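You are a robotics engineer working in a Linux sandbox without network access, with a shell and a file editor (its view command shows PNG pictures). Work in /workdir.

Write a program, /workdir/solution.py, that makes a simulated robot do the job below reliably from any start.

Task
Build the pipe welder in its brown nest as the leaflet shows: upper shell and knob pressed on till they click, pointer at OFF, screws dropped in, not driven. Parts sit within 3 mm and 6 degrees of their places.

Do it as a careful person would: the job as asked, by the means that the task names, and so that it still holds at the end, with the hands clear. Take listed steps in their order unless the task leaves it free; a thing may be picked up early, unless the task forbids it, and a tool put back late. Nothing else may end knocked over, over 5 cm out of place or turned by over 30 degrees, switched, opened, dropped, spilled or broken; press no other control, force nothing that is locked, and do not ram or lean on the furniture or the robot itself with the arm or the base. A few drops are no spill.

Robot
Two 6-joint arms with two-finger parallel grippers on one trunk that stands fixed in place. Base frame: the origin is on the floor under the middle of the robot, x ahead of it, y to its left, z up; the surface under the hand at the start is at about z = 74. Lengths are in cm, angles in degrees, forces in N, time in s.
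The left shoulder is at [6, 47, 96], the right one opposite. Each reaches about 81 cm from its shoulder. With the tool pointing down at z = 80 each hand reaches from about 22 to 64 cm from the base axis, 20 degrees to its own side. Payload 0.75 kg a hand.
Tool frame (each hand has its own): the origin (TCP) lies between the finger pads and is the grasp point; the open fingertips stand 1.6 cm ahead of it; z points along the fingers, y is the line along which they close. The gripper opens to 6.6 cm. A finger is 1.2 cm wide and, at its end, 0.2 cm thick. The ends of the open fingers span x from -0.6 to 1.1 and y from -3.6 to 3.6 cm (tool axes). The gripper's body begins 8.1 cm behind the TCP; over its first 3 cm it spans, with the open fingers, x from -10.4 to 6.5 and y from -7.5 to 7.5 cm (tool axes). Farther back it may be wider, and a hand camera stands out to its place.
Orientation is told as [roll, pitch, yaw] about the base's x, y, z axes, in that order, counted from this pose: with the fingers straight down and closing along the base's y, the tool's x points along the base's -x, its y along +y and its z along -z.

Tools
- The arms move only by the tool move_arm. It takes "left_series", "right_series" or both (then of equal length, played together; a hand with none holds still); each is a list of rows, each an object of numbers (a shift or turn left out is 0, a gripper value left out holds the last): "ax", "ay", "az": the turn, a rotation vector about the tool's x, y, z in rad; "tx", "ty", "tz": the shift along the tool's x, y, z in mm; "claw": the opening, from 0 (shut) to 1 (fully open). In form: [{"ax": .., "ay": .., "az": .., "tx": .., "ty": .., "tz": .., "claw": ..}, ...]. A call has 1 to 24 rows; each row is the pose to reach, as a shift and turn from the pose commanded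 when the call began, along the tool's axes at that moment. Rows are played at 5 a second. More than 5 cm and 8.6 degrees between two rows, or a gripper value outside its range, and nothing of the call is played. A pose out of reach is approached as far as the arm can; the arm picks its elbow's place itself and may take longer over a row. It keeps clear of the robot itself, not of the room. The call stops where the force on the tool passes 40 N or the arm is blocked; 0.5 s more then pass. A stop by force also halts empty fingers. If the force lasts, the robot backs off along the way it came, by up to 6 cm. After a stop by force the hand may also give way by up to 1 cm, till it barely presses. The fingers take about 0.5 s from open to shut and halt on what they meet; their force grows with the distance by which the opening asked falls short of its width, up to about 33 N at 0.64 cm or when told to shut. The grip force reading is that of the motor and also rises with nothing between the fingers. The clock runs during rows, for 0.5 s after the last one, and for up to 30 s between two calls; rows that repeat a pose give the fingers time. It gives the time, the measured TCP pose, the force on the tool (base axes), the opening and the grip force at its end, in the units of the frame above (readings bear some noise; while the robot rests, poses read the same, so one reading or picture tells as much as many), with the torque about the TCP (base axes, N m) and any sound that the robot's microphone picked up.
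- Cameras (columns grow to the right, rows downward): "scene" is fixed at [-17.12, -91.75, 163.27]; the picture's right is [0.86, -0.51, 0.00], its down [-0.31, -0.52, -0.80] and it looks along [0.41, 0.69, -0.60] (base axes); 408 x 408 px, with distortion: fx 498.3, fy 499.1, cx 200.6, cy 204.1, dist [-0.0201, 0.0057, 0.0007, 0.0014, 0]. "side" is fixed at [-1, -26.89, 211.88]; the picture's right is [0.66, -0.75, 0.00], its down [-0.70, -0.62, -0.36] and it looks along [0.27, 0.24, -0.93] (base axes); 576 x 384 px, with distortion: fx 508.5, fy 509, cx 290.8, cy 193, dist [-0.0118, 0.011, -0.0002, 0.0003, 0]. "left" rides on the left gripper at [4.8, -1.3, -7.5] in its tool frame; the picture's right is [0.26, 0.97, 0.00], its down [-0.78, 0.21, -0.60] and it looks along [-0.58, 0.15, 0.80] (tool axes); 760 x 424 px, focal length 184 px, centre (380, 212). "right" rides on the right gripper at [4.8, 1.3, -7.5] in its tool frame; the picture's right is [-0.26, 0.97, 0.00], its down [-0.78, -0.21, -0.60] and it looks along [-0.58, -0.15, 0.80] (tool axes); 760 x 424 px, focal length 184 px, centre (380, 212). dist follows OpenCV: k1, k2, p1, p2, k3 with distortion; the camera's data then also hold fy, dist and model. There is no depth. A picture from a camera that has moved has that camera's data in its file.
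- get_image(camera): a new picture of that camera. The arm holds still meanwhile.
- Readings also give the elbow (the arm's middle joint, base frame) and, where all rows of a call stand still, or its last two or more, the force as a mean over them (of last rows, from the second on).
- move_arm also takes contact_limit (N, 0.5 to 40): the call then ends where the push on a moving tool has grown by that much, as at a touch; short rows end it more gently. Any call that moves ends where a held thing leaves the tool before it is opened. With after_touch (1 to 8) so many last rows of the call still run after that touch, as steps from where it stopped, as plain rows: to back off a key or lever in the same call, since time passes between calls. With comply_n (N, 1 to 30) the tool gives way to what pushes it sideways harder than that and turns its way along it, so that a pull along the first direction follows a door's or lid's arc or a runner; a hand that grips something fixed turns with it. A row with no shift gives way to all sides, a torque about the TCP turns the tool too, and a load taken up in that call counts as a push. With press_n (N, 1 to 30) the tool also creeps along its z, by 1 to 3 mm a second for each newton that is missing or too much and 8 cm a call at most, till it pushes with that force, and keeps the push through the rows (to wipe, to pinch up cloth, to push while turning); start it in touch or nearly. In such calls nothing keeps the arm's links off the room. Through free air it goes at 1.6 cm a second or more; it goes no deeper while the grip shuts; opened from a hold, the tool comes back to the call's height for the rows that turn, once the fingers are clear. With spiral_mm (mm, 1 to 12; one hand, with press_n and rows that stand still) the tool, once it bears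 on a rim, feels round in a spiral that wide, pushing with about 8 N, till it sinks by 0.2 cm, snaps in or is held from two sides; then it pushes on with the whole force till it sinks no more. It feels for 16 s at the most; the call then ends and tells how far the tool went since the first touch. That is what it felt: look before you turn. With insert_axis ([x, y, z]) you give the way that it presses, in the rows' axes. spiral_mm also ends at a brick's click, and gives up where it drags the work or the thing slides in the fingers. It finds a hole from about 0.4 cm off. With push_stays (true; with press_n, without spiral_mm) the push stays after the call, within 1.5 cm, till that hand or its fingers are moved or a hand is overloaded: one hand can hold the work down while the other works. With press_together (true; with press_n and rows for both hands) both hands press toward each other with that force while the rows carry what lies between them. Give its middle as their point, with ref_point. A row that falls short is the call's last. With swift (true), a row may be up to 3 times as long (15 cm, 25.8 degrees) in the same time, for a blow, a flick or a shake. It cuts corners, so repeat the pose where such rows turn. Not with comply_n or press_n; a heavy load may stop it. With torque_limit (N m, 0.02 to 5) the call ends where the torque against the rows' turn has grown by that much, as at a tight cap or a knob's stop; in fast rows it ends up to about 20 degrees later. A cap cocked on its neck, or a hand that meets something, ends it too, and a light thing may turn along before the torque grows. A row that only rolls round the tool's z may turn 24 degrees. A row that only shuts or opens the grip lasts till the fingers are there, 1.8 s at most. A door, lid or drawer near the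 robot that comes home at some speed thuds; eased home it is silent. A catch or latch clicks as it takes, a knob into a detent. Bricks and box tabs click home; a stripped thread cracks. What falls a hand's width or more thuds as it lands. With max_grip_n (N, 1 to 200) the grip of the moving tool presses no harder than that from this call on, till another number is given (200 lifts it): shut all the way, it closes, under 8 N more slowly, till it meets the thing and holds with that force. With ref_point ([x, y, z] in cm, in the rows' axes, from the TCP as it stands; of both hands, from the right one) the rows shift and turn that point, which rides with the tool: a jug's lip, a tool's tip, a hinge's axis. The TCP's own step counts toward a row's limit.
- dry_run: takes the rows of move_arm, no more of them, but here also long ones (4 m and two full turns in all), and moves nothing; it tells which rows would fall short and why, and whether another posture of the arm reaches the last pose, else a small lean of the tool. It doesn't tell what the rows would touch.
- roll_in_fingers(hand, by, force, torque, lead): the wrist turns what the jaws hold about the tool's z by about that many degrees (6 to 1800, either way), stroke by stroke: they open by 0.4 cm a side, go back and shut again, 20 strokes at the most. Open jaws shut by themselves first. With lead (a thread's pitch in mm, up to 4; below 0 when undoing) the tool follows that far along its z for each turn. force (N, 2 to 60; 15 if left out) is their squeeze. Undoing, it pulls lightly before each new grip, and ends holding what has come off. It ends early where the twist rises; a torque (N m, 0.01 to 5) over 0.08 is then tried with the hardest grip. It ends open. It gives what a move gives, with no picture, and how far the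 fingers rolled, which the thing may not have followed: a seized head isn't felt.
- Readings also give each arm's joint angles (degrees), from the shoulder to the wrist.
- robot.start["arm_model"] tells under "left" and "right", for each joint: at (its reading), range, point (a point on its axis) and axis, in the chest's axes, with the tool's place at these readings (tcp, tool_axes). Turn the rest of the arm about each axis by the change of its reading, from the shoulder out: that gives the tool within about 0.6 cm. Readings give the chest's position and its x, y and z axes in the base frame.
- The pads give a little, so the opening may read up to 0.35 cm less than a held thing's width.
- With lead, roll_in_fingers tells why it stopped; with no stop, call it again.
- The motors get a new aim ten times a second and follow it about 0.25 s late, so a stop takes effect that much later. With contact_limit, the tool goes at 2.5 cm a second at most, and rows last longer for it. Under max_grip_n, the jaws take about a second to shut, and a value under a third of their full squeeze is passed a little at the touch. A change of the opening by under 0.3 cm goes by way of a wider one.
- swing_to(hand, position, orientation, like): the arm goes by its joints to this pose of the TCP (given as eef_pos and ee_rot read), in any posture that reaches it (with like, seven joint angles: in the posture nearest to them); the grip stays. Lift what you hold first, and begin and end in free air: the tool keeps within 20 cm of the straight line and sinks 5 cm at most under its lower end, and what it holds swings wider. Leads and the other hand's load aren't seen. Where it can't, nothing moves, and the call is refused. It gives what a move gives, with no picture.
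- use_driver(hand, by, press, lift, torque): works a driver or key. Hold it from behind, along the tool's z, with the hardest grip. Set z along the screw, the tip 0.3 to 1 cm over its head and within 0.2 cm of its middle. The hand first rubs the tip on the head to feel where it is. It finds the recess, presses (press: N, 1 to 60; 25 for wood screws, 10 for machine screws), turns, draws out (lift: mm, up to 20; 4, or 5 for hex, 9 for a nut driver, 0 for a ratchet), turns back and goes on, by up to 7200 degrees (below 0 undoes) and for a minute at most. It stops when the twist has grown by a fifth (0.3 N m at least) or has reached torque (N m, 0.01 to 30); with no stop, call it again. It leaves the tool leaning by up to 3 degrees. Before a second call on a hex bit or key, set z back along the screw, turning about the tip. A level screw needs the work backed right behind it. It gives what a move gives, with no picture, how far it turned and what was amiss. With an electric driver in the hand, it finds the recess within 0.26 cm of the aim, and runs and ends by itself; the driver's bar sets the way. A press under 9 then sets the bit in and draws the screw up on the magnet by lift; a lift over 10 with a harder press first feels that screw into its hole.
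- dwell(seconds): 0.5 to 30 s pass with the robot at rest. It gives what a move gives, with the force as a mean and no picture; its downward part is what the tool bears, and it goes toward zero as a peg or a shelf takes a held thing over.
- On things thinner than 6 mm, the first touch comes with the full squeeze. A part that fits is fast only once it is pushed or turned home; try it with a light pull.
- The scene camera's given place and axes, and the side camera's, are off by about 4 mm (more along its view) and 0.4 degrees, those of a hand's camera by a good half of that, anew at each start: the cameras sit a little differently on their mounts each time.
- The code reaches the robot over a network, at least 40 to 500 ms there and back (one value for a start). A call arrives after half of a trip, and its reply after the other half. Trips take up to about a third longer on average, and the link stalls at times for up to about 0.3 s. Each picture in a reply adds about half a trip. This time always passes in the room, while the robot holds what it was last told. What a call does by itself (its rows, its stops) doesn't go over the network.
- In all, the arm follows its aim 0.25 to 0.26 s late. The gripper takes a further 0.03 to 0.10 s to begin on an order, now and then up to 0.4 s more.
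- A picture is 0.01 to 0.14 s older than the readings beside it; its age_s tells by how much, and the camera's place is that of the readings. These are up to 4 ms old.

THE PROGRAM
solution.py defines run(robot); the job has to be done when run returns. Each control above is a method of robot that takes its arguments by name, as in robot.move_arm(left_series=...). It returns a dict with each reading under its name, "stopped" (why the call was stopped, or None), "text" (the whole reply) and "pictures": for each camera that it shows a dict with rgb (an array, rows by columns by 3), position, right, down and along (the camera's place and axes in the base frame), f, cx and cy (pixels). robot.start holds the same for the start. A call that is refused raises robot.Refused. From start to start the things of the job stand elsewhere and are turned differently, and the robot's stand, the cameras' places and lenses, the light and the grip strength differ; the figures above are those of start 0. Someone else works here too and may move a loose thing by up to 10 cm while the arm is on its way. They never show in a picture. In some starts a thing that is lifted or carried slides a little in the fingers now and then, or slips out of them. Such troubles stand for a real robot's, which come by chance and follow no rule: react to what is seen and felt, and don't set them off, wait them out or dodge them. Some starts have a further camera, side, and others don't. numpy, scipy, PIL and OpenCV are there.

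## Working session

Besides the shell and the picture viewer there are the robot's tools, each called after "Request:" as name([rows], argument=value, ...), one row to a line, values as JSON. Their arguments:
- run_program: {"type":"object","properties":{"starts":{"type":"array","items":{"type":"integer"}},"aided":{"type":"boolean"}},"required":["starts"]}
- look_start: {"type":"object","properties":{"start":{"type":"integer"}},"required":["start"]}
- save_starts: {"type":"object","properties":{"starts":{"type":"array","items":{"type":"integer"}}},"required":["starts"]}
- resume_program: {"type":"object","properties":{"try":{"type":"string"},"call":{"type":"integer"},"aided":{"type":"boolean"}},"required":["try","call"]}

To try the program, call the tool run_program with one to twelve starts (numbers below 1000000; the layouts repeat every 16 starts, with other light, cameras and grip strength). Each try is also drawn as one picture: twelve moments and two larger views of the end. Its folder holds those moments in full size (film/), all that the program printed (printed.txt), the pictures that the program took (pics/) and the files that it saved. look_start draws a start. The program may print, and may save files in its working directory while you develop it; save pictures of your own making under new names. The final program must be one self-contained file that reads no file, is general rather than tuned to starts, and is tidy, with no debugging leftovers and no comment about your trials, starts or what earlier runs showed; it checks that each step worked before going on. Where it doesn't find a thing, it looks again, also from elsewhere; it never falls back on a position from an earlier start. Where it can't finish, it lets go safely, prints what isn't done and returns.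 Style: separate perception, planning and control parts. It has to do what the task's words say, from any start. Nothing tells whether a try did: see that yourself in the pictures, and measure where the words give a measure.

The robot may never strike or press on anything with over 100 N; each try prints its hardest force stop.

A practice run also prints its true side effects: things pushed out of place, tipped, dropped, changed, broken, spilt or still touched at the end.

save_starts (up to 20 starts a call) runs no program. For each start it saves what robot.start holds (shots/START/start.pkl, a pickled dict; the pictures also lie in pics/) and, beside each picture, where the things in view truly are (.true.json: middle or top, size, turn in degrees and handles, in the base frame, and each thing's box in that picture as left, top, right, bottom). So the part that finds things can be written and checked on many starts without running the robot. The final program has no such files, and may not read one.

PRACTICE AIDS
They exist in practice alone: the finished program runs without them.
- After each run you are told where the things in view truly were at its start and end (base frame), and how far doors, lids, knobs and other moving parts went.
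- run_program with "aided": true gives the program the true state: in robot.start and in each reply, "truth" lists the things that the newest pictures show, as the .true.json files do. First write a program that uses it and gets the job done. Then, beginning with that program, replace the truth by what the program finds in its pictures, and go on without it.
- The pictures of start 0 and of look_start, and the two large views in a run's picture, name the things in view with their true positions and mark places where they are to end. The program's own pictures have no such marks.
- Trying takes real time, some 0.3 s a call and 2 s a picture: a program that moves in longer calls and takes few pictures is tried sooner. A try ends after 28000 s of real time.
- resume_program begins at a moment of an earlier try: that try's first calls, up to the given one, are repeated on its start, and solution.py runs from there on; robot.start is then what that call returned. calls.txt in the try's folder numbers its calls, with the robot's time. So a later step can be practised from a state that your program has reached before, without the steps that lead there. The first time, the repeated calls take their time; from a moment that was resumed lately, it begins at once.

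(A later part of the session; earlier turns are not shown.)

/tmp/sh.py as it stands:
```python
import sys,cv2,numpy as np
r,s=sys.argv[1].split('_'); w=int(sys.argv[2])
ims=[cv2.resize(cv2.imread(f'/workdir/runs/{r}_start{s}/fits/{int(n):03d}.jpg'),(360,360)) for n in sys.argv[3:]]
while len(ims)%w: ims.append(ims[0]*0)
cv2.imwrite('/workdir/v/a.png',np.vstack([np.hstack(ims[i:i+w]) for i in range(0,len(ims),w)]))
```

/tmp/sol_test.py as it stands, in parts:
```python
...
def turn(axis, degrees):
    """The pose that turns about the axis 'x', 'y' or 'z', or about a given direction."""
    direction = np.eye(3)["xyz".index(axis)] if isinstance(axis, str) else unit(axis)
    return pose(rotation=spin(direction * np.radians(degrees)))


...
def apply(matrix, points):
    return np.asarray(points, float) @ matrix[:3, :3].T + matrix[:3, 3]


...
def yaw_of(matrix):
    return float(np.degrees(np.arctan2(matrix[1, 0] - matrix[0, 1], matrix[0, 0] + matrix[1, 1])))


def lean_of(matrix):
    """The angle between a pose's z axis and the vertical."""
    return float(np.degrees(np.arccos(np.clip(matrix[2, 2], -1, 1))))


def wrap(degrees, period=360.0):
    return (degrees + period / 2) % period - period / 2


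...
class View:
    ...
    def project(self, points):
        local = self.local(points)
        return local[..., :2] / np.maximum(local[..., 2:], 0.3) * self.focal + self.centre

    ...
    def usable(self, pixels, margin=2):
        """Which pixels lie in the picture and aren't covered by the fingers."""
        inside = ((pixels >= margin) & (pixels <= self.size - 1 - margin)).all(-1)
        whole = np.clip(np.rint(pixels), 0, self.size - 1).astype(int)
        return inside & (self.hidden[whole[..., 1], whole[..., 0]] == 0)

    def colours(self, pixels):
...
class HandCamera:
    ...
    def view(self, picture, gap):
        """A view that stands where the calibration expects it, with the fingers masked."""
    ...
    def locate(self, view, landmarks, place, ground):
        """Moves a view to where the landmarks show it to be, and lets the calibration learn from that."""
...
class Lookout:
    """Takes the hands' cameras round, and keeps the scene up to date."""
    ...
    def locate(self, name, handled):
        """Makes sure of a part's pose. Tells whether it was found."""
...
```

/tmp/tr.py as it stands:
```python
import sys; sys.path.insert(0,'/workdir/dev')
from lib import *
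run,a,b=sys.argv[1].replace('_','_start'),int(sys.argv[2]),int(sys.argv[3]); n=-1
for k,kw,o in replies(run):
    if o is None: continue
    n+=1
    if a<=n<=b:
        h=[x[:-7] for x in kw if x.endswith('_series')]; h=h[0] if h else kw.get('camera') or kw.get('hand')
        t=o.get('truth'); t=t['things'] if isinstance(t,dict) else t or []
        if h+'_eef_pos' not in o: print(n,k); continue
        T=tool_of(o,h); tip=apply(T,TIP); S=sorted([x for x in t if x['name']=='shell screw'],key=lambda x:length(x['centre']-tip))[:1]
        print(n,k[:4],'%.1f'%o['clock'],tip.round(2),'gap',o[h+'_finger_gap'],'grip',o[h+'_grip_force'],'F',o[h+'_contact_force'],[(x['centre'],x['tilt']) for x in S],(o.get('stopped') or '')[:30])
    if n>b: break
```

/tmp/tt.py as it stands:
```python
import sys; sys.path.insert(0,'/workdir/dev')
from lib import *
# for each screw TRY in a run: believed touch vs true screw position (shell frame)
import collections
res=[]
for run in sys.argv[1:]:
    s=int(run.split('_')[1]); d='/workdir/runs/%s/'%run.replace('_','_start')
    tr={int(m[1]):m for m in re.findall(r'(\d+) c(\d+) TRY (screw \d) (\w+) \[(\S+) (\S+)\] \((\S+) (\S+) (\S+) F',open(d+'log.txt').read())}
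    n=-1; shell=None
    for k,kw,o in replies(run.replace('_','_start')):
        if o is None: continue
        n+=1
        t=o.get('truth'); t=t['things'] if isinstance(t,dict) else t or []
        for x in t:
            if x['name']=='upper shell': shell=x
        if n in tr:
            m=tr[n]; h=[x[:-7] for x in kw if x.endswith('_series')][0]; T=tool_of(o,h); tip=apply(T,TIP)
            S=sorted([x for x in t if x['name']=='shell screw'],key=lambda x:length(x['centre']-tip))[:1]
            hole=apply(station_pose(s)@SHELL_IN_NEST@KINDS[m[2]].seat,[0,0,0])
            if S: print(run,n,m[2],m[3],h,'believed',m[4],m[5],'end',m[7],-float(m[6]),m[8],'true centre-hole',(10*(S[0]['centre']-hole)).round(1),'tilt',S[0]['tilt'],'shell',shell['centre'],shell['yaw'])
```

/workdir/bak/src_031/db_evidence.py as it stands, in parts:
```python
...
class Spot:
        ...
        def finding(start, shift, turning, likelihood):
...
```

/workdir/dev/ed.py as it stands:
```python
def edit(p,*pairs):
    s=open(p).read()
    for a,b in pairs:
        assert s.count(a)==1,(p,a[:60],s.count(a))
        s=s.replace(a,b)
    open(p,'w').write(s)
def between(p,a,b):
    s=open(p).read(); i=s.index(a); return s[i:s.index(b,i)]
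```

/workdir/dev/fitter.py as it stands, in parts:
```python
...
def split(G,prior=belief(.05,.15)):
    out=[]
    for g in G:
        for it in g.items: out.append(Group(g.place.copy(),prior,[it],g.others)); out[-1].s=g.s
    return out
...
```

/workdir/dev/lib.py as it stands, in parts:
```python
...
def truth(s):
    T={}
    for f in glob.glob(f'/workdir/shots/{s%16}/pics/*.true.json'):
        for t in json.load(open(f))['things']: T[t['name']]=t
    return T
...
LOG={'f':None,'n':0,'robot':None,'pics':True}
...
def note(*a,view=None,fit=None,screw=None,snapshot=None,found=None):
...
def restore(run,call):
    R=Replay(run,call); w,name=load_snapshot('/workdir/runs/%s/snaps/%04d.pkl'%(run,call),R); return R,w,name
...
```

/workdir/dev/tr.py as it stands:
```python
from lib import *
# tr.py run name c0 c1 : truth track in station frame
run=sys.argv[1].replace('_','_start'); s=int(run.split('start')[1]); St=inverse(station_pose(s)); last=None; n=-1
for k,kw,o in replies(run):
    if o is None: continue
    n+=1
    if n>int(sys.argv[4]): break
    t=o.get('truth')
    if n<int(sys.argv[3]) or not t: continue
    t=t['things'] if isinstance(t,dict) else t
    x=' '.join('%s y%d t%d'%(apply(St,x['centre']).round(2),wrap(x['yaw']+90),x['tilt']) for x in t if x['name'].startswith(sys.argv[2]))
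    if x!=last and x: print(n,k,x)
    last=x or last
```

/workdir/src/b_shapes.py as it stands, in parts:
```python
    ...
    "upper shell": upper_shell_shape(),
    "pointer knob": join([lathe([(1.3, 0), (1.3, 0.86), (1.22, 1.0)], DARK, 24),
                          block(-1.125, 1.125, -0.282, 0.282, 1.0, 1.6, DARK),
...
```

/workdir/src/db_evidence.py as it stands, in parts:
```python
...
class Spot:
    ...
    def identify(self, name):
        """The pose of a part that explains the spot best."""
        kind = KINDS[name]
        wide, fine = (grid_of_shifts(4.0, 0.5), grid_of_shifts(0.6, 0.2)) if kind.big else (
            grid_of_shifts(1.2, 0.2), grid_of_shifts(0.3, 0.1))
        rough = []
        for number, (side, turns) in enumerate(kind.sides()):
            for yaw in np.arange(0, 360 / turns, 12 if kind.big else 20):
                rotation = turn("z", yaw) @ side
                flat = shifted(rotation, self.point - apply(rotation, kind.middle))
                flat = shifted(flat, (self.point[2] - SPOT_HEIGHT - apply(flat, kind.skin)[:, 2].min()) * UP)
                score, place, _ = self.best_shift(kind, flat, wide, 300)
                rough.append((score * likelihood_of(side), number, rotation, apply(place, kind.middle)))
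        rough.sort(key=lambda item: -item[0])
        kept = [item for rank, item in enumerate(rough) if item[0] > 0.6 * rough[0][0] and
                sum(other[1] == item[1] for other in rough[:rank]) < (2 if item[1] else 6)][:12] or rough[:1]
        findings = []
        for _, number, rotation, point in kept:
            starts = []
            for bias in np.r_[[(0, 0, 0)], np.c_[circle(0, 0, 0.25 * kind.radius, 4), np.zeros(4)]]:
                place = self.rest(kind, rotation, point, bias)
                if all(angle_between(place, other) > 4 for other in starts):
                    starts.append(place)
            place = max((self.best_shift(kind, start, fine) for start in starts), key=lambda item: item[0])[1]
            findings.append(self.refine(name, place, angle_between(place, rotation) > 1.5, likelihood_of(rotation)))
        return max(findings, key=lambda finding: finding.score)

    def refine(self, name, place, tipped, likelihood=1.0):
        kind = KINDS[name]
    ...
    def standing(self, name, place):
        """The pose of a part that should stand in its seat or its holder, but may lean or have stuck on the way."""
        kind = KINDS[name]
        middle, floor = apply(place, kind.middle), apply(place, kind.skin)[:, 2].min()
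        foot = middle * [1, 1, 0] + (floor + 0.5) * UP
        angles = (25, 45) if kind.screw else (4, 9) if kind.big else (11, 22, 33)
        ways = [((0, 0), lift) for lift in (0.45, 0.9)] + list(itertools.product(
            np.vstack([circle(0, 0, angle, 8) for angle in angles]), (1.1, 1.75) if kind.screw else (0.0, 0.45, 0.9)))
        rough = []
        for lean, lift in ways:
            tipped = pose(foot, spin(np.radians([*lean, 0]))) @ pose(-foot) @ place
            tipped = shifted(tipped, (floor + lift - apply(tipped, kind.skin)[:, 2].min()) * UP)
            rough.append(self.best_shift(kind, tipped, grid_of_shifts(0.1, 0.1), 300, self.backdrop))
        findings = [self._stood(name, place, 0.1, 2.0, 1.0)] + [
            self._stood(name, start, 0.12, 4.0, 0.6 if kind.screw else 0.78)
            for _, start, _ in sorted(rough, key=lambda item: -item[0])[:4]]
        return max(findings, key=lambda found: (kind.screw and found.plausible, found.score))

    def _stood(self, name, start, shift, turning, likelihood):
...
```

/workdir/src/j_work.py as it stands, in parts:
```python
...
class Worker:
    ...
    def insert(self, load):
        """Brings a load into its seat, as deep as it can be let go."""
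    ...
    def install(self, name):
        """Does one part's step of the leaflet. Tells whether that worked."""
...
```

View /workdir/v/a.png

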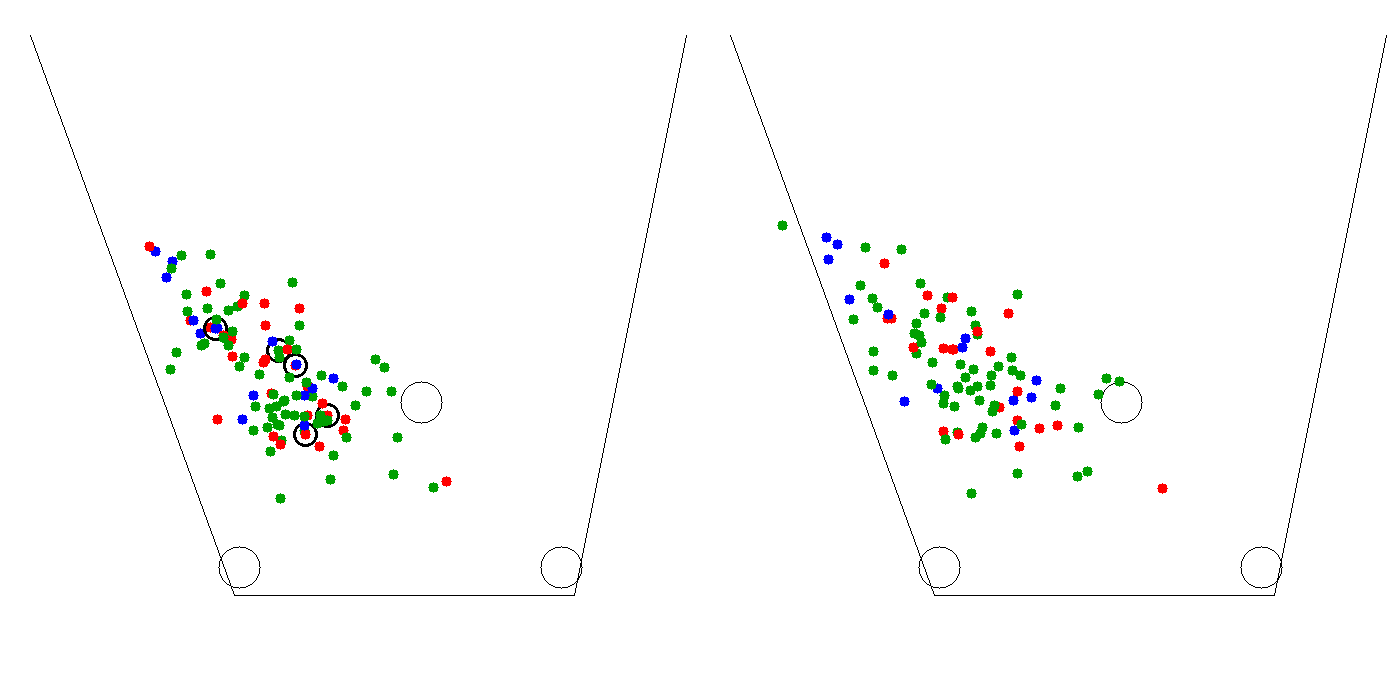

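```bash
cd /workdir; python /tmp/tt.py 032_56 032_57 | cut -c1-190 | head -44; grep -a "measure upper" runs/032_start56/log.txt | awk '{c=substr($2,2)+0; if (c>745 && c<1030) print}' | cut -c1-120 | head -20
```

```text
032_56 669 screw 1 IN right believed 0.44 -0.35 end 0.5 -0.2 -5.5 true centre-hole [ 0.6  0.1 26. ] tilt 3 shell [39.2, -21.2, 77.9] -91.0
032_56 705 screw 2 no right believed 0.91 0.45 end 1.3 0.7 -0.3 true centre-hole [ 2.4  0.7 32. ] tilt 0 shell [39.2, -21.2, 77.9] -91.0
032_56 718 screw 2 IN right believed -0.25 0.04 end -0.7 -0.6 -7.1 true centre-hole [ 0.4 -0.3 26. ] tilt 0 shell [39.2, -21.2, 77.9] -91.0
032_56 770 screw 3 no right believed -0.33 1.69 end 0.3 2.3 -1.2 true centre-hole [ 0.7  2.8 32. ] tilt 4 shell [39.2, -21.2, 77.9] -91.0
032_56 784 screw 3 no right believed -0.70 -0.47 end -0.0 0.1 -1.7 true centre-hole [ 0.7  1.8 32. ] tilt 6 shell [39.2, -21.2, 77.9] -91.0
032_56 796 screw 3 no right believed -0.06 1.26 end -0.3 1.0 -1.6 true centre-hole [ 1.7  1.8 32. ] tilt 4 shell [39.2, -21.2, 77.9] -91.0
032_56 808 screw 3 no right believed -0.17 -0.14 end -0.2 0.1 -1.2 true centre-hole [ 0.7  0.8 32. ] tilt 4 shell [39.2, -21.2, 77.9] -91.0
032_56 825 screw 3 no right believed 0.89 1.22 end 1.9 2.1 -1.2 true centre-hole [ 2.7  1.8 32. ] tilt 6 shell [39.2, -21.2, 77.9] -91.0
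032_56 839 screw 3 no right believed 2.33 0.46 end 2.8 0.7 -1.7 true centre-hole [ 3.8  1.8 32. ] tilt 6 shell [39.2, -21.2, 77.9] -91.0
032_56 852 screw 3 no right believed 2.12 1.08 end 2.6 1.3 -1.0 true centre-hole [ 3.8  1.8 32. ] tilt 7 shell [39.2, -21.2, 77.9] -91.0
032_56 865 screw 3 no right believed 2.05 0.63 end 2.6 0.9 -2.1 true centre-hole [ 3.8  2.8 32. ] tilt 8 shell [39.2, -21.2, 77.9] -91.0
032_56 878 screw 3 no right believed -0.59 0.65 end -0.4 0.9 -1.7 true centre-hole [ 0.7  1.8 32. ] tilt 7 shell [39.2, -21.2, 77.9] -91.0
032_56 892 screw 3 no right believed 0.36 0.42 end 2.0 0.8 -2.5 true centre-hole [ 1.7  0.8 32. ] tilt 11 shell [39.2, -21.2, 77.9] -91.0
032_56 907 screw 3 no right believed 0.29 -1.53 end 0.9 -1.2 -2.5 true centre-hole [ 0.7 -1.2 32. ] tilt 10 shell [39.2, -21.2, 77.9] -91.0
032_56 922 screw 3 no right believed 2.79 -2.44 end 3.8 -2.0 -3.0 true centre-hole [ 3.8 -1.2 32. ] tilt 13 shell [39.2, -21.2, 77.9] -91.0
032_56 937 screw 3 IN right believed -3.93 0.47 end -3.7 0.6 -6.9 true centre-hole [-2.3  1.8 28. ] tilt 13 shell [39.2, -21.2, 77.9] -91.0
032_56 951 screw 3 no right believed 1.98 -3.22 end 2.5 -2.9 -3.3 true centre-hole [ 3.8 -1.2 32. ] tilt 15 shell [39.2, -21.2, 77.9] -91.0
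032_56 969 screw 3 IN right believed 2.31 -0.55 end 2.5 -0.4 -6.3 true centre-hole [-2.3  0.8 35. ] tilt 3 shell [39.2, -21.2, 77.9] -91.0
032_56 987 screw 3 IN right believed 3.74 0.46 end 4.0 0.6 -6.1 true centre-hole [ 0.7 -0.2 40. ] tilt 6 shell [39.2, -21.2, 77.9] -91.0
032_56 1003 screw 3 IN right believed 0.06 -0.69 end 0.0 -0.9 -5.1 true centre-hole [-3.3 -2.2 40. ] tilt 6 shell [39.2, -21.2, 77.9] -91.0
032_56 1017 screw 3 IN right believed -2.87 -2.10 end -2.6 -1.8 -6.3 true centre-hole [-7.3 -3.2 40. ] tilt 6 shell [39.2, -21.2, 77.9] -91.0
032_56 1052 screw 4 no right believed -0.39 0.10 end -0.2 0.8 -1.0 true centre-hole [-1.1  0.8 32. ] tilt 2 shell [39.2, -21.2, 77.9] -91.0
032_56 1065 screw 4 no right believed 0.84 -0.40 end 1.4 0.8 -0.8 true centre-hole [ 0.9  0.8 32. ] tilt 3 shell [39.2, -21.2, 77.9] -91.0
032_56 1077 screw 4 IN right believed 1.01 0.71 end 1.0 0.9 -4.9 true centre-hole [-0.1  2.8 28. ] tilt 4 shell [39.2, -21.2, 77.9] -91.0
032_57 608 screw 1 no right believed -0.81 -0.28 end -0.0 0.3 -1.7 true centre-hole [-1.4 -0.9 32. ] tilt 3 shell [34.2, -16.2, 77.9] -90.0
032_57 620 screw 1 no right believed 0.79 1.02 end 1.5 1.7 -1.1 true centre-hole [ 0.6  1.1 32. ] tilt 4 shell [34.2, -16.2, 77.9] -90.0
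032_57 632 screw 1 no right believed 1.42 0.12 end 1.6 0.3 -0.9 true centre-hole [ 1.6  0.1 32. ] tilt 3 shell [34.2, -16.2, 77.9] -90.0
032_57 644 screw 1 no right believed 0.89 -0.65 end 1.2 -0.3 -1.3 true centre-hole [ 0.6  0.1 32. ] tilt 4 shell [34.2, -16.2, 77.9] -90.0
032_57 657 screw 1 no right believed -1.62 -1.10 end -1.4 -0.9 -0.8 true centre-hole [-1.4 -0.9 32. ] tilt 3 shell [34.2, -16.2, 77.9] -90.0
032_57 672 screw 1 IN right believed 0.13 0.91 end 0.2 1.0 -6.5 true centre-hole [-0.4  0.1 26. ] tilt 0 shell [34.2, -16.2, 77.9] -90.0
032_57 707 screw 2 IN right believed 0.92 0.34 end 1.2 0.4 -5.4 true centre-hole [ 1.4  0.7 27. ] tilt 3 shell [34.2, -16.2, 77.9] -90.0
032_57 741 screw 3 no right believed -1.17 0.60 end -0.5 1.3 -0.8 true centre-hole [-0.3  0.8 32. ] tilt 1 shell [34.2, -16.3, 77.9] -90.0
032_57 753 screw 3 no right believed 0.62 1.22 end 1.4 1.8 -1.4 true centre-hole [ 0.7  0.8 32. ] tilt 3 shell [34.2, -16.3, 77.9] -90.0
032_57 767 screw 3 IN right believed -0.17 -1.88 end 0.1 -1.5 -5.6 true centre-hole [ 0.7 -1.2 28. ] tilt 2 shell [34.2, -16.3, 77.9] -90.0
032_57 804 screw 4 IN right believed 0.18 -0.08 end 0.1 -0.2 -6.0 true centre-hole [-0.1  0.8 27. ] tilt 4 shell [34.2, -16.2, 77.9] -90.0
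032_57 887 screw 5 IN right believed -0.60 -0.84 end -0.8 -0.8 -5.0 true centre-hole [-4.5 -3.2 31. ] tilt 44 shell [34.2, -16.2, 77.9] -90.0
1203 c759 measure upper shell 0.48 114 [-0.5 0.4 0.3|0.0 0.0 0.4] #141
1220 c775 measure upper shell 0.39 112 [-0.3 -0.0 -0.0|-0.0 -0.0 0.1] #143
1236 c790 measure upper shell 0.40 115 [0.4 0.0 0.0|0.0 0.0 -0.2] #145
1249 c801 measure upper shell 0.36 120 [-0.2 0.0 -0.0|-0.0 -0.0 0.1] #147
1262 c813 measure upper shell 0.34 115 [-0.0 -0.1 0.0|-0.0 -0.0 -0.1] #149
1282 c831 measure upper shell 0.35 126 [-0.0 0.2 -0.0|0.0 -0.0 0.1] #151
1296 c844 measure upper shell 0.37 123 [0.0 -0.1 0.0|-0.0 -0.0 -0.1] #153
1311 c858 measure upper shell 0.33 113 [0.1 -0.0 -0.0|0.0 0.0 0.0] #155
1326 c871 measure upper shell 0.42 120 [0.0 0.1 0.0|0.0 -0.0 -0.1] #157
1340 c884 measure upper shell 0.41 119 [-0.1 -0.0 -0.0|-0.0 -0.0 0.1] #159
1356 c898 measure upper shell 0.38 119 [-0.2 -0.0 -0.0|-0.0 -0.0 0.1] #161
1371 c913 measure upper shell 0.35 111 [0.1 0.0 0.0|0.0 0.0 -0.1] #163
1388 c928 measure upper shell 0.35 111 [0.1 -0.0 0.0|0.0 0.0 -0.1] #165
1403 c943 measure upper shell 0.41 128 [-0.0 0.0 -0.0|0.0 0.0 0.1] #168
1422 c960 measure upper shell 0.34 111 [-0.0 -0.0 -0.0|-0.0 -0.0 -0.1] #171
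1441 c978 measure upper shell 0.35 93 [0.1 -0.1 0.0|-0.0 -0.0 0.0] #174
1456 c993 measure upper shell 0.36 92 [0.0 -0.1 0.0|0.0 0.0 0.0] #177
1473 c1009 measure upper shell 0.38 98 [0.1 0.1 -0.0|0.0 -0.0 0.0] #180
```

```bash
cd /workdir; python /tmp/sh.py 032_56 4 140 141 142 143 150 151 160 161
```

```text
(no output)
```

View /workdir/v/a.png

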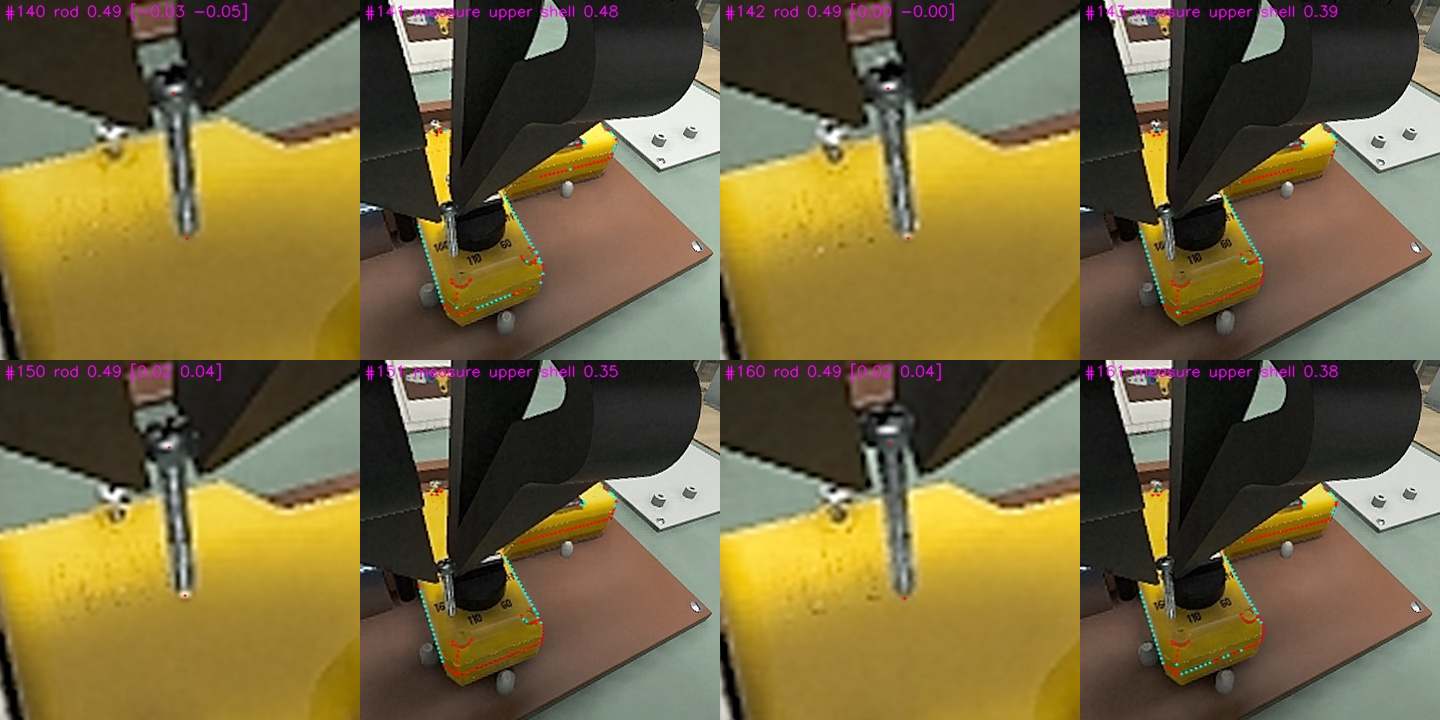

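```bash
cd /workdir; grep -a "near screw\|MISHAP" runs/032_start56/log.txt | head -12; python /tmp/tr.py 032_56 728 749 | cut -c1-150; python /tmp/tr.py 032_62 644 654 | cut -c1-150;  python /tmp/tr.py 032_63 767 777 | cut -c1-150
```

```text
752 c446 MISHAP stopped in row 9 (left hand): the held thing left the tool; the commanded pose is now the measured one 
1027 c616 near screw 1 1.60 [-0.03 -0.09 -0.42] 1.30 
1027 c616 MISHAP the fingers don't get round the screw 1 
1052 c633 near screw 1 1.60 [-0.18 -0.15 -0.54] 1.60 
1052 c633 MISHAP the fingers don't get round the screw 1 
1076 c649 near screw 1 1.60 [-0.18 -0.05 -0.26] 1.70 
1116 c685 near screw 2 1.60 [-0.13 -0.16 -0.16] 1.00 
1168 c733 near screw 3 1.60 [-0.17 -0.19 -0.41] 2.00 
1168 c733 MISHAP the fingers don't get round the screw 3 
1191 c748 near screw 3 1.60 [-0.27 -0.14 -0.32] 0.50 
1434 c972 MISHAP stopped in row 3 (right hand): the held thing left the tool; the commanded pose is now the measured one 
1467 c1004 MISHAP the screw 3 doesn't go in 
728 move 1162.3 [ 52.84 -12.26  78.43] gap 2.45 grip 0.1 F [-0.4, 0.6, 2.3] [([52.7, -13.0, 75.7], 0)] 
729 get_image
730 move 1164.3 [ 53.11 -12.01  77.42] gap 1.54 grip 0.1 F [-1.5, -1.2, 3.4] [([52.7, -13.0, 75.7], 0)] 
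731 move 1166.6 [ 52.51 -12.31  77.2 ] gap 1.54 grip 0.2 F [-2.5, -2.0, 3.2] [([52.7, -13.0, 75.7], 0)] 
732 move 1167.4 [ 52.44 -12.37  76.84] gap 1.54 grip 0.1 F [-4.7, -4.0, 1.9] [([52.7, -13.0, 75.7], 0)] 
733 move 1168.3 [ 52.73 -12.11  77.18] gap 1.54 grip 0.1 F [-6.0, -3.5, 2.0] [([52.7, -13.0, 75.7], 0)] 
734 move 1169.1 [ 52.75 -12.09  77.29] gap 2.06 grip 0.1 F [-0.6, 0.6, 0.4] [([52.7, -13.0, 75.7], 0)] 
735 move 1171.3 [ 53.06 -11.89  81.25] gap 2.06 grip 0.1 F [1.1, 0.6, -3.1] [([52.7, -13.0, 75.7], 0)] 
736 move 1174.5 [ 52.61 -14.77  80.62] gap 6.61 grip 0.0 F [0.7, 0.7, 2.4] [([52.7, -16.5, 75.7], 0)] 
737 get_image
738 move 1178.8 [ 50.47 -11.65  80.75] gap 6.61 grip 0.1 F [0.6, 0.0, 2.2] [([52.7, -13.0, 75.7], 0)] 
739 get_image
740 move 1182.7 [ 52.87 -12.25  78.46] gap 2.52 grip 0.0 F [0.9, 1.0, 2.3] [([52.7, -13.0, 75.7], 0)] 
741 get_image
742 move 1184.7 [ 53.19 -11.94  77.48] gap 1.65 grip 0.0 F [-0.7, 0.3, 1.9] [([52.7, -13.0, 75.7], 0)] 
743 move 1186.7 [ 52.47 -12.4   77.13] gap 1.65 grip 0.0 F [-1.7, -2.1, 2.0] [([52.7, -13.0, 75.7], 0)] 
744 move 1188.5 [ 52.36 -12.35  76.96] gap 1.65 grip 0.1 F [-4.0, -2.2, 2.3] [([52.7, -13.0, 75.7], 0)] 
745 move 1189.3 [ 52.61 -12.25  76.95] gap 1.65 grip 0.1 F [0.6, 0.3, 2.1] [([52.7, -13.0, 75.7], 0)] 
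746 move 1190.1 [ 52.66 -12.23  76.88] gap 1.65 grip 0.0 F [-3.7, -2.6, 1.2] [([52.7, -13.0, 75.7], 0)] 
747 move 1190.9 [ 52.65 -12.23  76.83] gap 1.65 grip 0.0 F [-2.0, -2.8, 2.2] [([52.7, -13.0, 75.7], 0)] 
748 move 1191.7 [ 52.85 -12.15  77.1 ] gap 1.65 grip 0.0 F [-4.0, -3.3, 0.5] [([52.7, -13.0, 75.7], 0)] 
749 move 1193.2 [ 52.95 -12.07  77.25] gap 0.49 grip 14.1 F [-1.5, -0.6, 1.1] [([52.7, -13.0, 75.8], 1)] 
644 move 1019.2 [28.25 45.84 98.58] gap 3.24 grip 0.0 F [2.4, -1.0, 0.3] [([39.4, -6.1, 78.2], 0)] 
645 move 1023.8 [52.46 -2.99 78.35] gap 2.5 grip 0.0 F [-1.1, -1.1, 1.7] [([52.7, -3.0, 75.7], 0)] 
646 get_image
647 move 1025.8 [52.76 -2.78 77.97] gap 1.6 grip 0.1 F [0.0, -0.2, 2.5] [([52.7, -3.0, 75.7], 0)] 
648 move 1027.7 [52.58 -2.82 77.45] gap 1.6 grip 0.2 F [-0.4, -0.4, 1.5] [([52.7, -3.0, 75.7], 0)] 
649 move 1028.5 [52.61 -2.77 77.37] gap 1.6 grip 0.1 F [0.5, 0.8, 1.2] [([52.7, -3.0, 75.7], 0)] 
650 move 1029.3 [52.64 -2.84 77.25] gap 1.6 grip 0.2 F [2.3, 0.9, 1.8] [([52.7, -3.0, 75.7], 0)] 
651 move 1030.1 [52.3  -3.13 76.46] gap 1.6 grip 0.2 F [-8.1, -8.1, 2.7] [([52.7, -3.0, 75.7], 0)] 
652 move 1031.0 [52.26 -3.17 76.53] gap 1.6 grip 0.0 F [-1.0, -1.4, 0.0] [([52.7, -3.0, 75.7], 0)] 
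653 move 1032.0 [52.32 -3.11 76.6 ] gap 2.11 grip 0.1 F [1.3, 2.2, 0.2] [([52.7, -3.0, 75.7], 0)] 
654 move 1034.3 [52.31 -3.13 81.78] gap 2.11 grip 0.2 F [3.4, 3.6, -2.9] [([52.7, -3.0, 75.7], 0)] 
767 get_image
768 move 1294.4 [58.14 -5.48 77.92] gap 2.52 grip 0.0 F [0.1, -1.4, 1.1] [([57.7, -5.0, 75.7], 0)] 
769 get_image
770 move 1296.7 [58.28 -5.08 77.26] gap 1.64 grip 0.0 F [-2.0, -1.1, 2.5] [([57.7, -5.0, 75.7], 0)] 
771 move 1298.6 [57.6  -5.08 76.69] gap 1.64 grip 0.1 F [-3.4, -2.6, 1.3] [([57.7, -5.0, 75.7], 0)] 
772 move 1299.5 [57.7  -5.01 76.73] gap 1.64 grip 0.1 F [-0.6, -0.9, 1.5] [([57.7, -5.0, 75.7], 0)] 
773 move 1300.5 [57.71 -5.01 76.7 ] gap 1.64 grip 0.1 F [-5.3, -4.3, 1.4] [([57.7, -5.0, 75.7], 0)] 
774 move 1301.3 [57.71 -5.02 76.58] gap 1.64 grip 0.1 F [-4.5, -4.7, 2.1] [([57.7, -5.0, 75.7], 0)] 
775 move 1302.2 [57.67 -5.04 76.18] gap 1.64 grip 0.1 F [-8.5, -6.7, 2.0] [([57.7, -5.0, 75.7], 0)] 
776 move 1303.1 [57.98 -5.04 76.8 ] gap 1.64 grip 0.2 F [-8.7, -5.4, 1.4] [([57.7, -5.0, 75.7], 0)] 
777 move 1305.0 [58.   -4.94 76.78] gap 0.44 grip 13.8 F [-0.2, 0.4, 1.3] [([57.7, -5.0, 75.8], 4)] 
```

```bash
cd /workdir; ls dev | tr '\n' ' '; echo; ls -la /tmp/*.pkl 2>/dev/null | wc -l; du -sh /tmp/lie* /tmp/lit* 2>/dev/null | head; head -30 dev/t_lie.py; cat dev/sol_drop.py; df -h /tmp | tail -1; grep -ah "standing screw" runs/032_*/log.txt | awk '{print $11}' | sort -n | uniq -c | tr '\n' ' '
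```

```text
__pycache__ an1.py an2.py an3.py an4.py an5.py base.py big.pkl c_close.py c_stand.py crops.py dump_checks.py dumps.py ed.py f_big.py f_finger.py f_fric.py f_joint.py f_kin.py f_kin2.py f_kin3.py f_lower.py f_small.py f_station.py f_station2.py f_station3.py f_upper.py finger.pkl fits.py fitter.py joint.pkl lg.py lib.py lower.pkl mkviews.py mosaic.py o1.py o2.py o3.py o4.py picks.py picks2.py picks3.py pv.py rd.py replay.py rs.py rs2.py s2.py scanposes.py sheet.py small.pkl sol_close.py sol_close2.py sol_drop.py sol_full.py sol_scr.py sol_steer.py st.py st2.py st3.py st4.py station.pkl summ.py t1.py t2.py t25.py t25b.py t_col.py t_edge.py t_end.py t_ev.py t_fake.py t_false.py t_gain.py t_head.py t_held.py t_held2.py t_held3.py t_held4.py t_insp.py t_keep.py t_lag.py t_lag2.py t_lie.py t_lie2.py t_lie3.py t_mem.py t_oor.py t_plan.py t_pz.py t_pz2.py t_red.py t_rel.py t_rel2.py t_ride.py t_rod.py t_rod2.py t_rod3.py t_rod4.py t_rod5.py t_screw.py t_seat.py t_stand.py t_stem.py t_stiff.py t_stock.py tr.py truepose.pkl 
110
62M	/tmp/lie026.pkl
108M	/tmp/lie029.pkl
47M	/tmp/lie031.pkl
from lib import *
import lib, pickle
LOG['f']=open('/dev/null','w'); LOG['pics']=False
class Done(BaseException): pass
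out=[]; ctx={}
def take_stock(k,views,names,near=None,reach=0.0):
    R=ctx['R']; out.append(dict(run=ctx['run'],name=ctx['name'],scene=k.scene,views=views,near=near,truth=ctx['truth'],s=ctx['s']))
    raise Done
Lookout.take_stock=take_stock
for run in sorted(glob.glob('/workdir/runs/%s_start*'%sys.argv[1])):
    run=os.path.basename(run); L=[l.split() for l in open('/workdir/runs/%s/log.txt'%run)]
    n=-1; lying=[]
    for k,kw,o in replies(run):
        if o is None: continue
        n+=1; t=o.get('truth'); t=t['things'] if isinstance(t,dict) else t or []
        lying+=[(n,np.array(x['centre']),x['yaw'],x['tilt']) for x in t if x['name']=='shell screw' and x['tilt']>30 and k=='get_image']
    seen=set()
    for w,prev in zip(L[1:],L):
        if len(w)>3 and w[2]=='ATTEMPT' and w[3]=='screw' and int(w[5])>0 and w[4] not in seen:
            c=int(w[1][1:]); T=[x for x in lying if c<x[0]<c+110]
            if not T: continue
            try:
                R,wk,name=restore(run,c); ctx.update(R=R,run=run+' c%d'%c,name=name,truth=T,s=int(run.split('start')[1]))
                if wk.upset: wk.recover()
                if wk.load is None: wk.lookout.locate(name,True)
            except Done: seen.add(w[4]); print(ctx['run'],name,len(out[-1]['views']),{(tuple(x[1]),x[2],x[3]) for x in T}.pop())
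            except (Mishap,SystemExit,StopIteration) as e: pass
pickle.dump(out,open('/tmp/lie%s.pkl'%sys.argv[1],'wb'))
import sys; sys.path.insert(0,'/workdir/dev')
import lib, traceback
from lib import *
lib.ATTEMPTS=7
class Late(BaseException): pass
def run(robot):
    s,R=dev_robot(robot); k=Lookout(R); k.prepare(); w=Worker(k); bad=[]
    inner=lib.note
    def timed(*a,**kw):
        inner(*a,**kw)
        if a[0]=='ATTEMPT' and LOG['clock']>2200: raise Late()
    lib.note=timed
    aim=Worker.aim_screw
    def dropping(self,load):
        if load.name=='screw 5' and not LOG.get('dropped'):
            LOG['dropped']=1; arm=load.arm
            if s%3==1:
                aim(self,load); arm.glide(shifted(load.tool_at(load.kind.entry+.8),self.scene.station[:3,:3]@[-1.2,0,0]))
            if s%3==2:
                arm.travel(blend(arm.tool,load.tool_at(load.kind.entry+1.2),.6),None,CRUISE+2)
            note('DEVDROP',apply(inverse(self.scene.station),apply(arm.tool,TIP)))
            arm.set_gap(1.4); arm.set_gap(0.15); load.check_hold()
        return aim(self,load)
    Worker.aim_screw=dropping
    for n in KINDS:
        try: ok=w.install(n)
        except Late: bad.append('late '+n); break
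        except Exception:
            note('CRASH',traceback.format_exc()); ok=False; w.upset=True
        dev_truth(R,k.scene,n,s); note('STEP',n,ok,'cpu',time.process_time())
        if not ok:
            bad.append(n); w.withdraw()
            if n.endswith('shell') or len(bad)>2: break
    w.withdraw(); print('bad',bad)
/dev/vda        252G   31G   51G  38% /
      1 0.06       2 0.07       2 0.08       1 0.10       1 0.11       1 0.12       1 0.13       1 0.16       1 0.18       1 0.19       2 0.20       1 0.21       2 0.22       6 0.23       3 0.24       3 0.25       2 0.26       3 0.28       2 0.29       3 0.31       2 0.32       2 0.34       1 0.35       2 0.36       3 0.37       2 0.38       1 0.39       1 0.40       6 0.41       3 0.42       4 0.43       7 0.44       2 0.45       2 0.46       3 0.47       3 0.48       2 0.50       2 0.51       1 0.52       1 0.53       2 0.54       2 0.57 
```

```bash
cd /workdir/dev; cat > d_st.py <<'E'
from lib import *
import lib, pickle, copy
LOG['f']=open('/dev/null','w'); LOG['pics']=False
class Done(BaseException): pass
ctx={}; os.makedirs('/tmp/stn',exist_ok=True)
inner=Lookout.standing
def standing(k,name,views,place):
    if name.startswith('screw') or name=='pointer knob':
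        R=ctx['R']; T=[x for x in R.all if x['name'] in('shell screw','pointer knob')]
        for v in views: v.bare=None
        pickle.dump(dict(run=ctx['run'],call=LOG['calls'],name=name,scene=k.scene,views=views,place=place,truth=T,s=ctx['s']),open('/tmp/stn/%s_%04d_%s.pkl'%(ctx['run'],LOG['calls'],name[0]),'wb'))
    return inner(k,name,views,place)
Lookout.standing=standing
nt=lib.note
def note2(*a,**kw):
    if a[0]=='ATTEMPT':
        ctx['n']+=1
        if ctx['n']>1: raise Done
lib.note=note2
for run in sys.argv[1:]:
    run=run.replace('_','_start'); L=[l.split() for l in open('/workdir/runs/%s/log.txt'%run,errors='ignore')]
    A=[i for i,w in enumerate(L) if len(w)>3 and w[2]=='ATTEMPT']+[len(L)]
    for i,j in zip(A,A[1:]):
        w=L[i]
        if w[3] not in('screw',) or not any(len(x)>2 and x[2]=='standing' for x in L[i:j]): continue
        try:
            R,wk,name=restore(run,int(w[1][1:])); ctx.update(R=R,run=run,s=int(run.split('start')[1]),n=0)
            att=int(w[5]); loc=wk.lookout.locate
            wk.lookout.locate=lambda n,h: loc(n,h or att>0)
            keep=list(wk.failed)
            class F(list): pass
            wk.__class__=type('W',(Worker,),{'failed':property(lambda s:keep,lambda s,v:None)})
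            wk.install(name)
        except (Done,SystemExit,StopIteration) as e: 
            if isinstance(e,SystemExit): print(run,w[1],e)
E
(SRC=/workdir/bak/src_032 python d_st.py 032_{56..61} 2>&1 | tail -8) & (SRC=/workdir/bak/src_032 python d_st.py 032_{62..67} 2>&1 | tail -8); wait; ls /tmp/stn | wc -l; du -sh /tmp/stn
```

```text
93
422M	/tmp/stn
```

```bash
cd /workdir/dev; (SRC=/workdir/bak/src_031 python d_st.py 031_{44..49} > /tmp/o1.txt 2>&1 &) ; (SRC=/workdir/bak/src_031 python d_st.py 031_{50..55} > /tmp/o2.txt 2>&1 &) ; cat > t_knob.py <<'E'
from lib import *
import lib
LOG['f']=open('/dev/null','w'); LOG['pics']=False
for run in sys.argv[1:]:
    run=run.replace('_','_start'); L=[l.split() for l in open('/workdir/runs/%s/log.txt'%run,errors='ignore')]
    w=next((w for w in L if len(w)>3 and w[2]=='ATTEMPT' and w[3]=='pointer'),None)
    if w is None: continue
    R,wk,name=restore(run,int(w[1][1:])); y0=yaw_of(wk.scene.places[name]) if name in wk.scene.places else np.nan
    try: wk.lookout.locate(name,False)
    except SystemExit as e: print(run,e); continue
    t=R.truth[name]; p=wk.scene.places[name]
    print(run,'stock %.0f close %.0f true %.0f lean %.0f'%(y0,yaw_of(p),t['yaw'],lean_of(p)),'err %.1f'%wrap(yaw_of(p)-t['yaw'],360),LOG.get('stripe'))
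E
cd /workdir; python - <<'E'
import sys; sys.path.insert(0,'dev')
from ed import edit
edit('src/db_evidence.py',
('''        return max(findings, key=lambda finding: finding.score)

    def refine(self''','''        best = max(findings, key=lambda finding: finding.score)
        return self.pointed(best) if name == "pointer knob" else best

    def pointed(self, knob):
        """A finding of the knob, turned if need be so that its white stripe lies where the views show one."""
        if lean_of(knob.place) > 30:
            return knob
        marks = np.array([(x, y, 1.6) for y in (0, -0.26, 0.26) for x in np.linspace(0.35, 0.95, 5)])
        yaws, stripes = np.arange(-180, 180, 3), 0.0
        points = np.array([apply(knob.place @ turn("z", yaw), marks) for yaw in yaws])
        for patch in self.patches:
            pixels = patch.view.project(points)
            levels = patch.view.colours(pixels).mean(2).reshape(-1, 3, 5).mean(2)
            stripes = stripes + (levels[:, 0] - levels[:, 1:].max(1)) * patch.view.usable(pixels).all(1)
        yaw = yaws[np.argmax(stripes)]
        note("stripe", yaw, stripes.max() / len(self.patches), stripes[np.abs((yaws - yaw + 180) % 360 - 180) > 30].max() / len(self.patches), found=(yaw, stripes.max() / len(self.patches), stripes[np.abs((yaws - yaw + 180) % 360 - 180) > 30].max() / len(self.patches)))
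        if abs(yaw) > 12 and np.max(stripes) > 20 * len(self.patches):
            knob.place = self.refine(knob.name, knob.place @ turn("z", yaw), lean_of(knob.place) > 1.5).place
        return knob

    def refine(self'''),
('''        return max(findings, key=lambda found: (kind.screw and found.plausible, found.score))
''','''        best = max(findings, key=lambda found: (kind.screw and found.plausible, found.score))
        return self.pointed(best) if name == "pointer knob" else best
'''))
E
cd dev; sed -i "s/LOG.get('stripe')/np.round(LOG.get('found'))/" t_knob.py; python t_knob.py 032_{56..67} 031_{44..55} 2>&1 | tail -30
```

```text
Traceback (most recent call last):
  File "/workdir/dev/t_knob.py", line 11, in <module>
    t=R.truth[name]; p=wk.scene.places[name]
      ~~~~~~~^^^^^^
KeyError: 'pointer knob'
```

```bash
cd /workdir/dev; python - <<'E'
from lib import *
print({n:t['yaw'] for n,t in truth(2).items()})
E
grep -a "knob" ../runs/032_start66/log.txt | cut -c1-150 | head -20
```

```text
{'lower shell': -156.0, 'heater unit': 0.0, 'green indicator': -90.0, 'red indicator': -90.0, 'lamp keeper': -105.0, 'shaft bush': 17.0, 'dial thermostat': 13.0, 'terminal block': 28.0, 'blue capacitor': -85.0, 'rocker switch': -172.0, 'mains inlet': -8.0, 'mica shield': -90.0, 'upper shell': -103.0, 'pointer knob': 108.0}
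96 c52 found pointer knob sc 1.9 q 0.70 sup 0.40 [33.81 8.26 1.38] yaw 107 lean 0 #11
1200 c654 ATTEMPT pointer knob 0 
1210 c658 close pointer knob sc 1.7 q 0.60 sup 0.35 [0.2 -0.0 0.1|-0.1 0.1 -151.0] lean 0 #116
1210 c658 PLAN pointer knob right 0.56 0 0 True 1.58 
1216 c660 measure pointer knob 0.25 200 [0.6 0.0 -0.0|-0.0 -0.0 0.2] #117
1216 c660 shows pointer knob 0.54 of 5.5 
1221 c662 near pointer knob 2.36 [-0.04 0.04 0.04] 1.90 
1222 c663 grip pointer knob 0.48 32.50 1.40 
1225 c665 held pointer knob 0.37 104 [-0.3 0.0 0.0|-0.0 -0.3 -0.0]  #118
1229 c667 held pointer knob 0.34 104 [-0.0 0.0 0.0|-0.1 0.2 0.0]  #120
1238 c672 TRY pointer knob IN (0.9 -0.2 -3.2 F2) 
1238 c673 held pointer knob 0.35 103 [-0.0 0.0 -0.0|-0.0 0.1 0.0]  #121
1246 c680 standing pointer knob sc 0.7 q 0.30 sup 0.38 [-0.0 0.3 -0.2|0.0 0.3 -0.2] True #122
1246 c680 STEP pointer knob True cpu 96.14 
```

```bash
cd /workdir/dev; sed -i "s/t=R.truth\[name\]/t=truth(int(run.split('start')[1]))[name]/" t_knob.py; python t_knob.py 032_{56..67} 031_{44..55} 2>&1 | tail -30
```

```text
032_start56 stock -162 close -163 true -164 lean 0 err 0.7 [-12.  18.   0.]
032_start57 stock -29 close -22 true -22 lean 17 err 0.3 [ -9. 123.   1.]
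032_start58 stock -122 close -125 true -126 lean 0 err 1.1 [  0. 133.  -1.]
032_start59 stock -120 close -120 true -119 lean 15 err -1.0 [ 54. 187.   6.]
032_start60 stock 83 close 79 true 83 lean 0 err -3.7 [ 36. 147.   2.]
032_start61 stock 75 close 69 true 73 lean 0 err -3.6 [  3. 143.   0.]
032_start62 stock -23 close -22 true -23 lean 0 err 1.1 [  0. 167.   2.]
032_start63 stock -5 close -3 true -5 lean 0 err 2.4 [-3. 95.  0.]
032_start64 stock 97 close 95 true 94 lean 0 err 0.7 [  0. 168.   1.]
032_start65 stock -12 close -9 true -10 lean 0 err 1.0 [  0. 141.   1.]
032_start66 stock 107 close 106 true 108 lean 0 err -1.6 [153. 156.   4.]
032_start67 stock -97 close -101 true -97 lean 0 err -3.7 [-156.  150.    3.]
031_start44 stock 80 close 81 true 83 lean 0 err -2.0 [ -3. 117.  -0.]
031_start45 stock 75 close 74 true 73 lean 0 err 0.7 [  0. 178.   2.]
031_start46 stock -23 close -22 true -23 lean 0 err 1.2 [  0. 166.   4.]
031_start47 stock -10 close -4 true -5 lean 0 err 0.8 [  0. 128.   1.]
031_start48 stock -88 close 97 true 94 lean 0 err 3.5 [ -9. 121.   0.]
031_start49 stock -9 close -8 true -10 lean 0 err 1.6 [  0. 136.   2.]
031_start50 stock 106 close 106 true 108 lean 0 err -2.0 [ 45. 143.   1.]
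031_start52 stock 179 close -175 true -174 lean 0 err -1.2 [  3. 125.  -2.]
031_start53 stock 68 close 64 true 65 lean 4 err -1.4 [ 72. 108.   1.]
031_start54 stock -159 close -156 true -160 lean 0 err 3.8 [ -3. 183.  -1.]
031_start55 stock -125 close -129 true -125 lean 16 err -3.7 [  3. 180.   4.]
```

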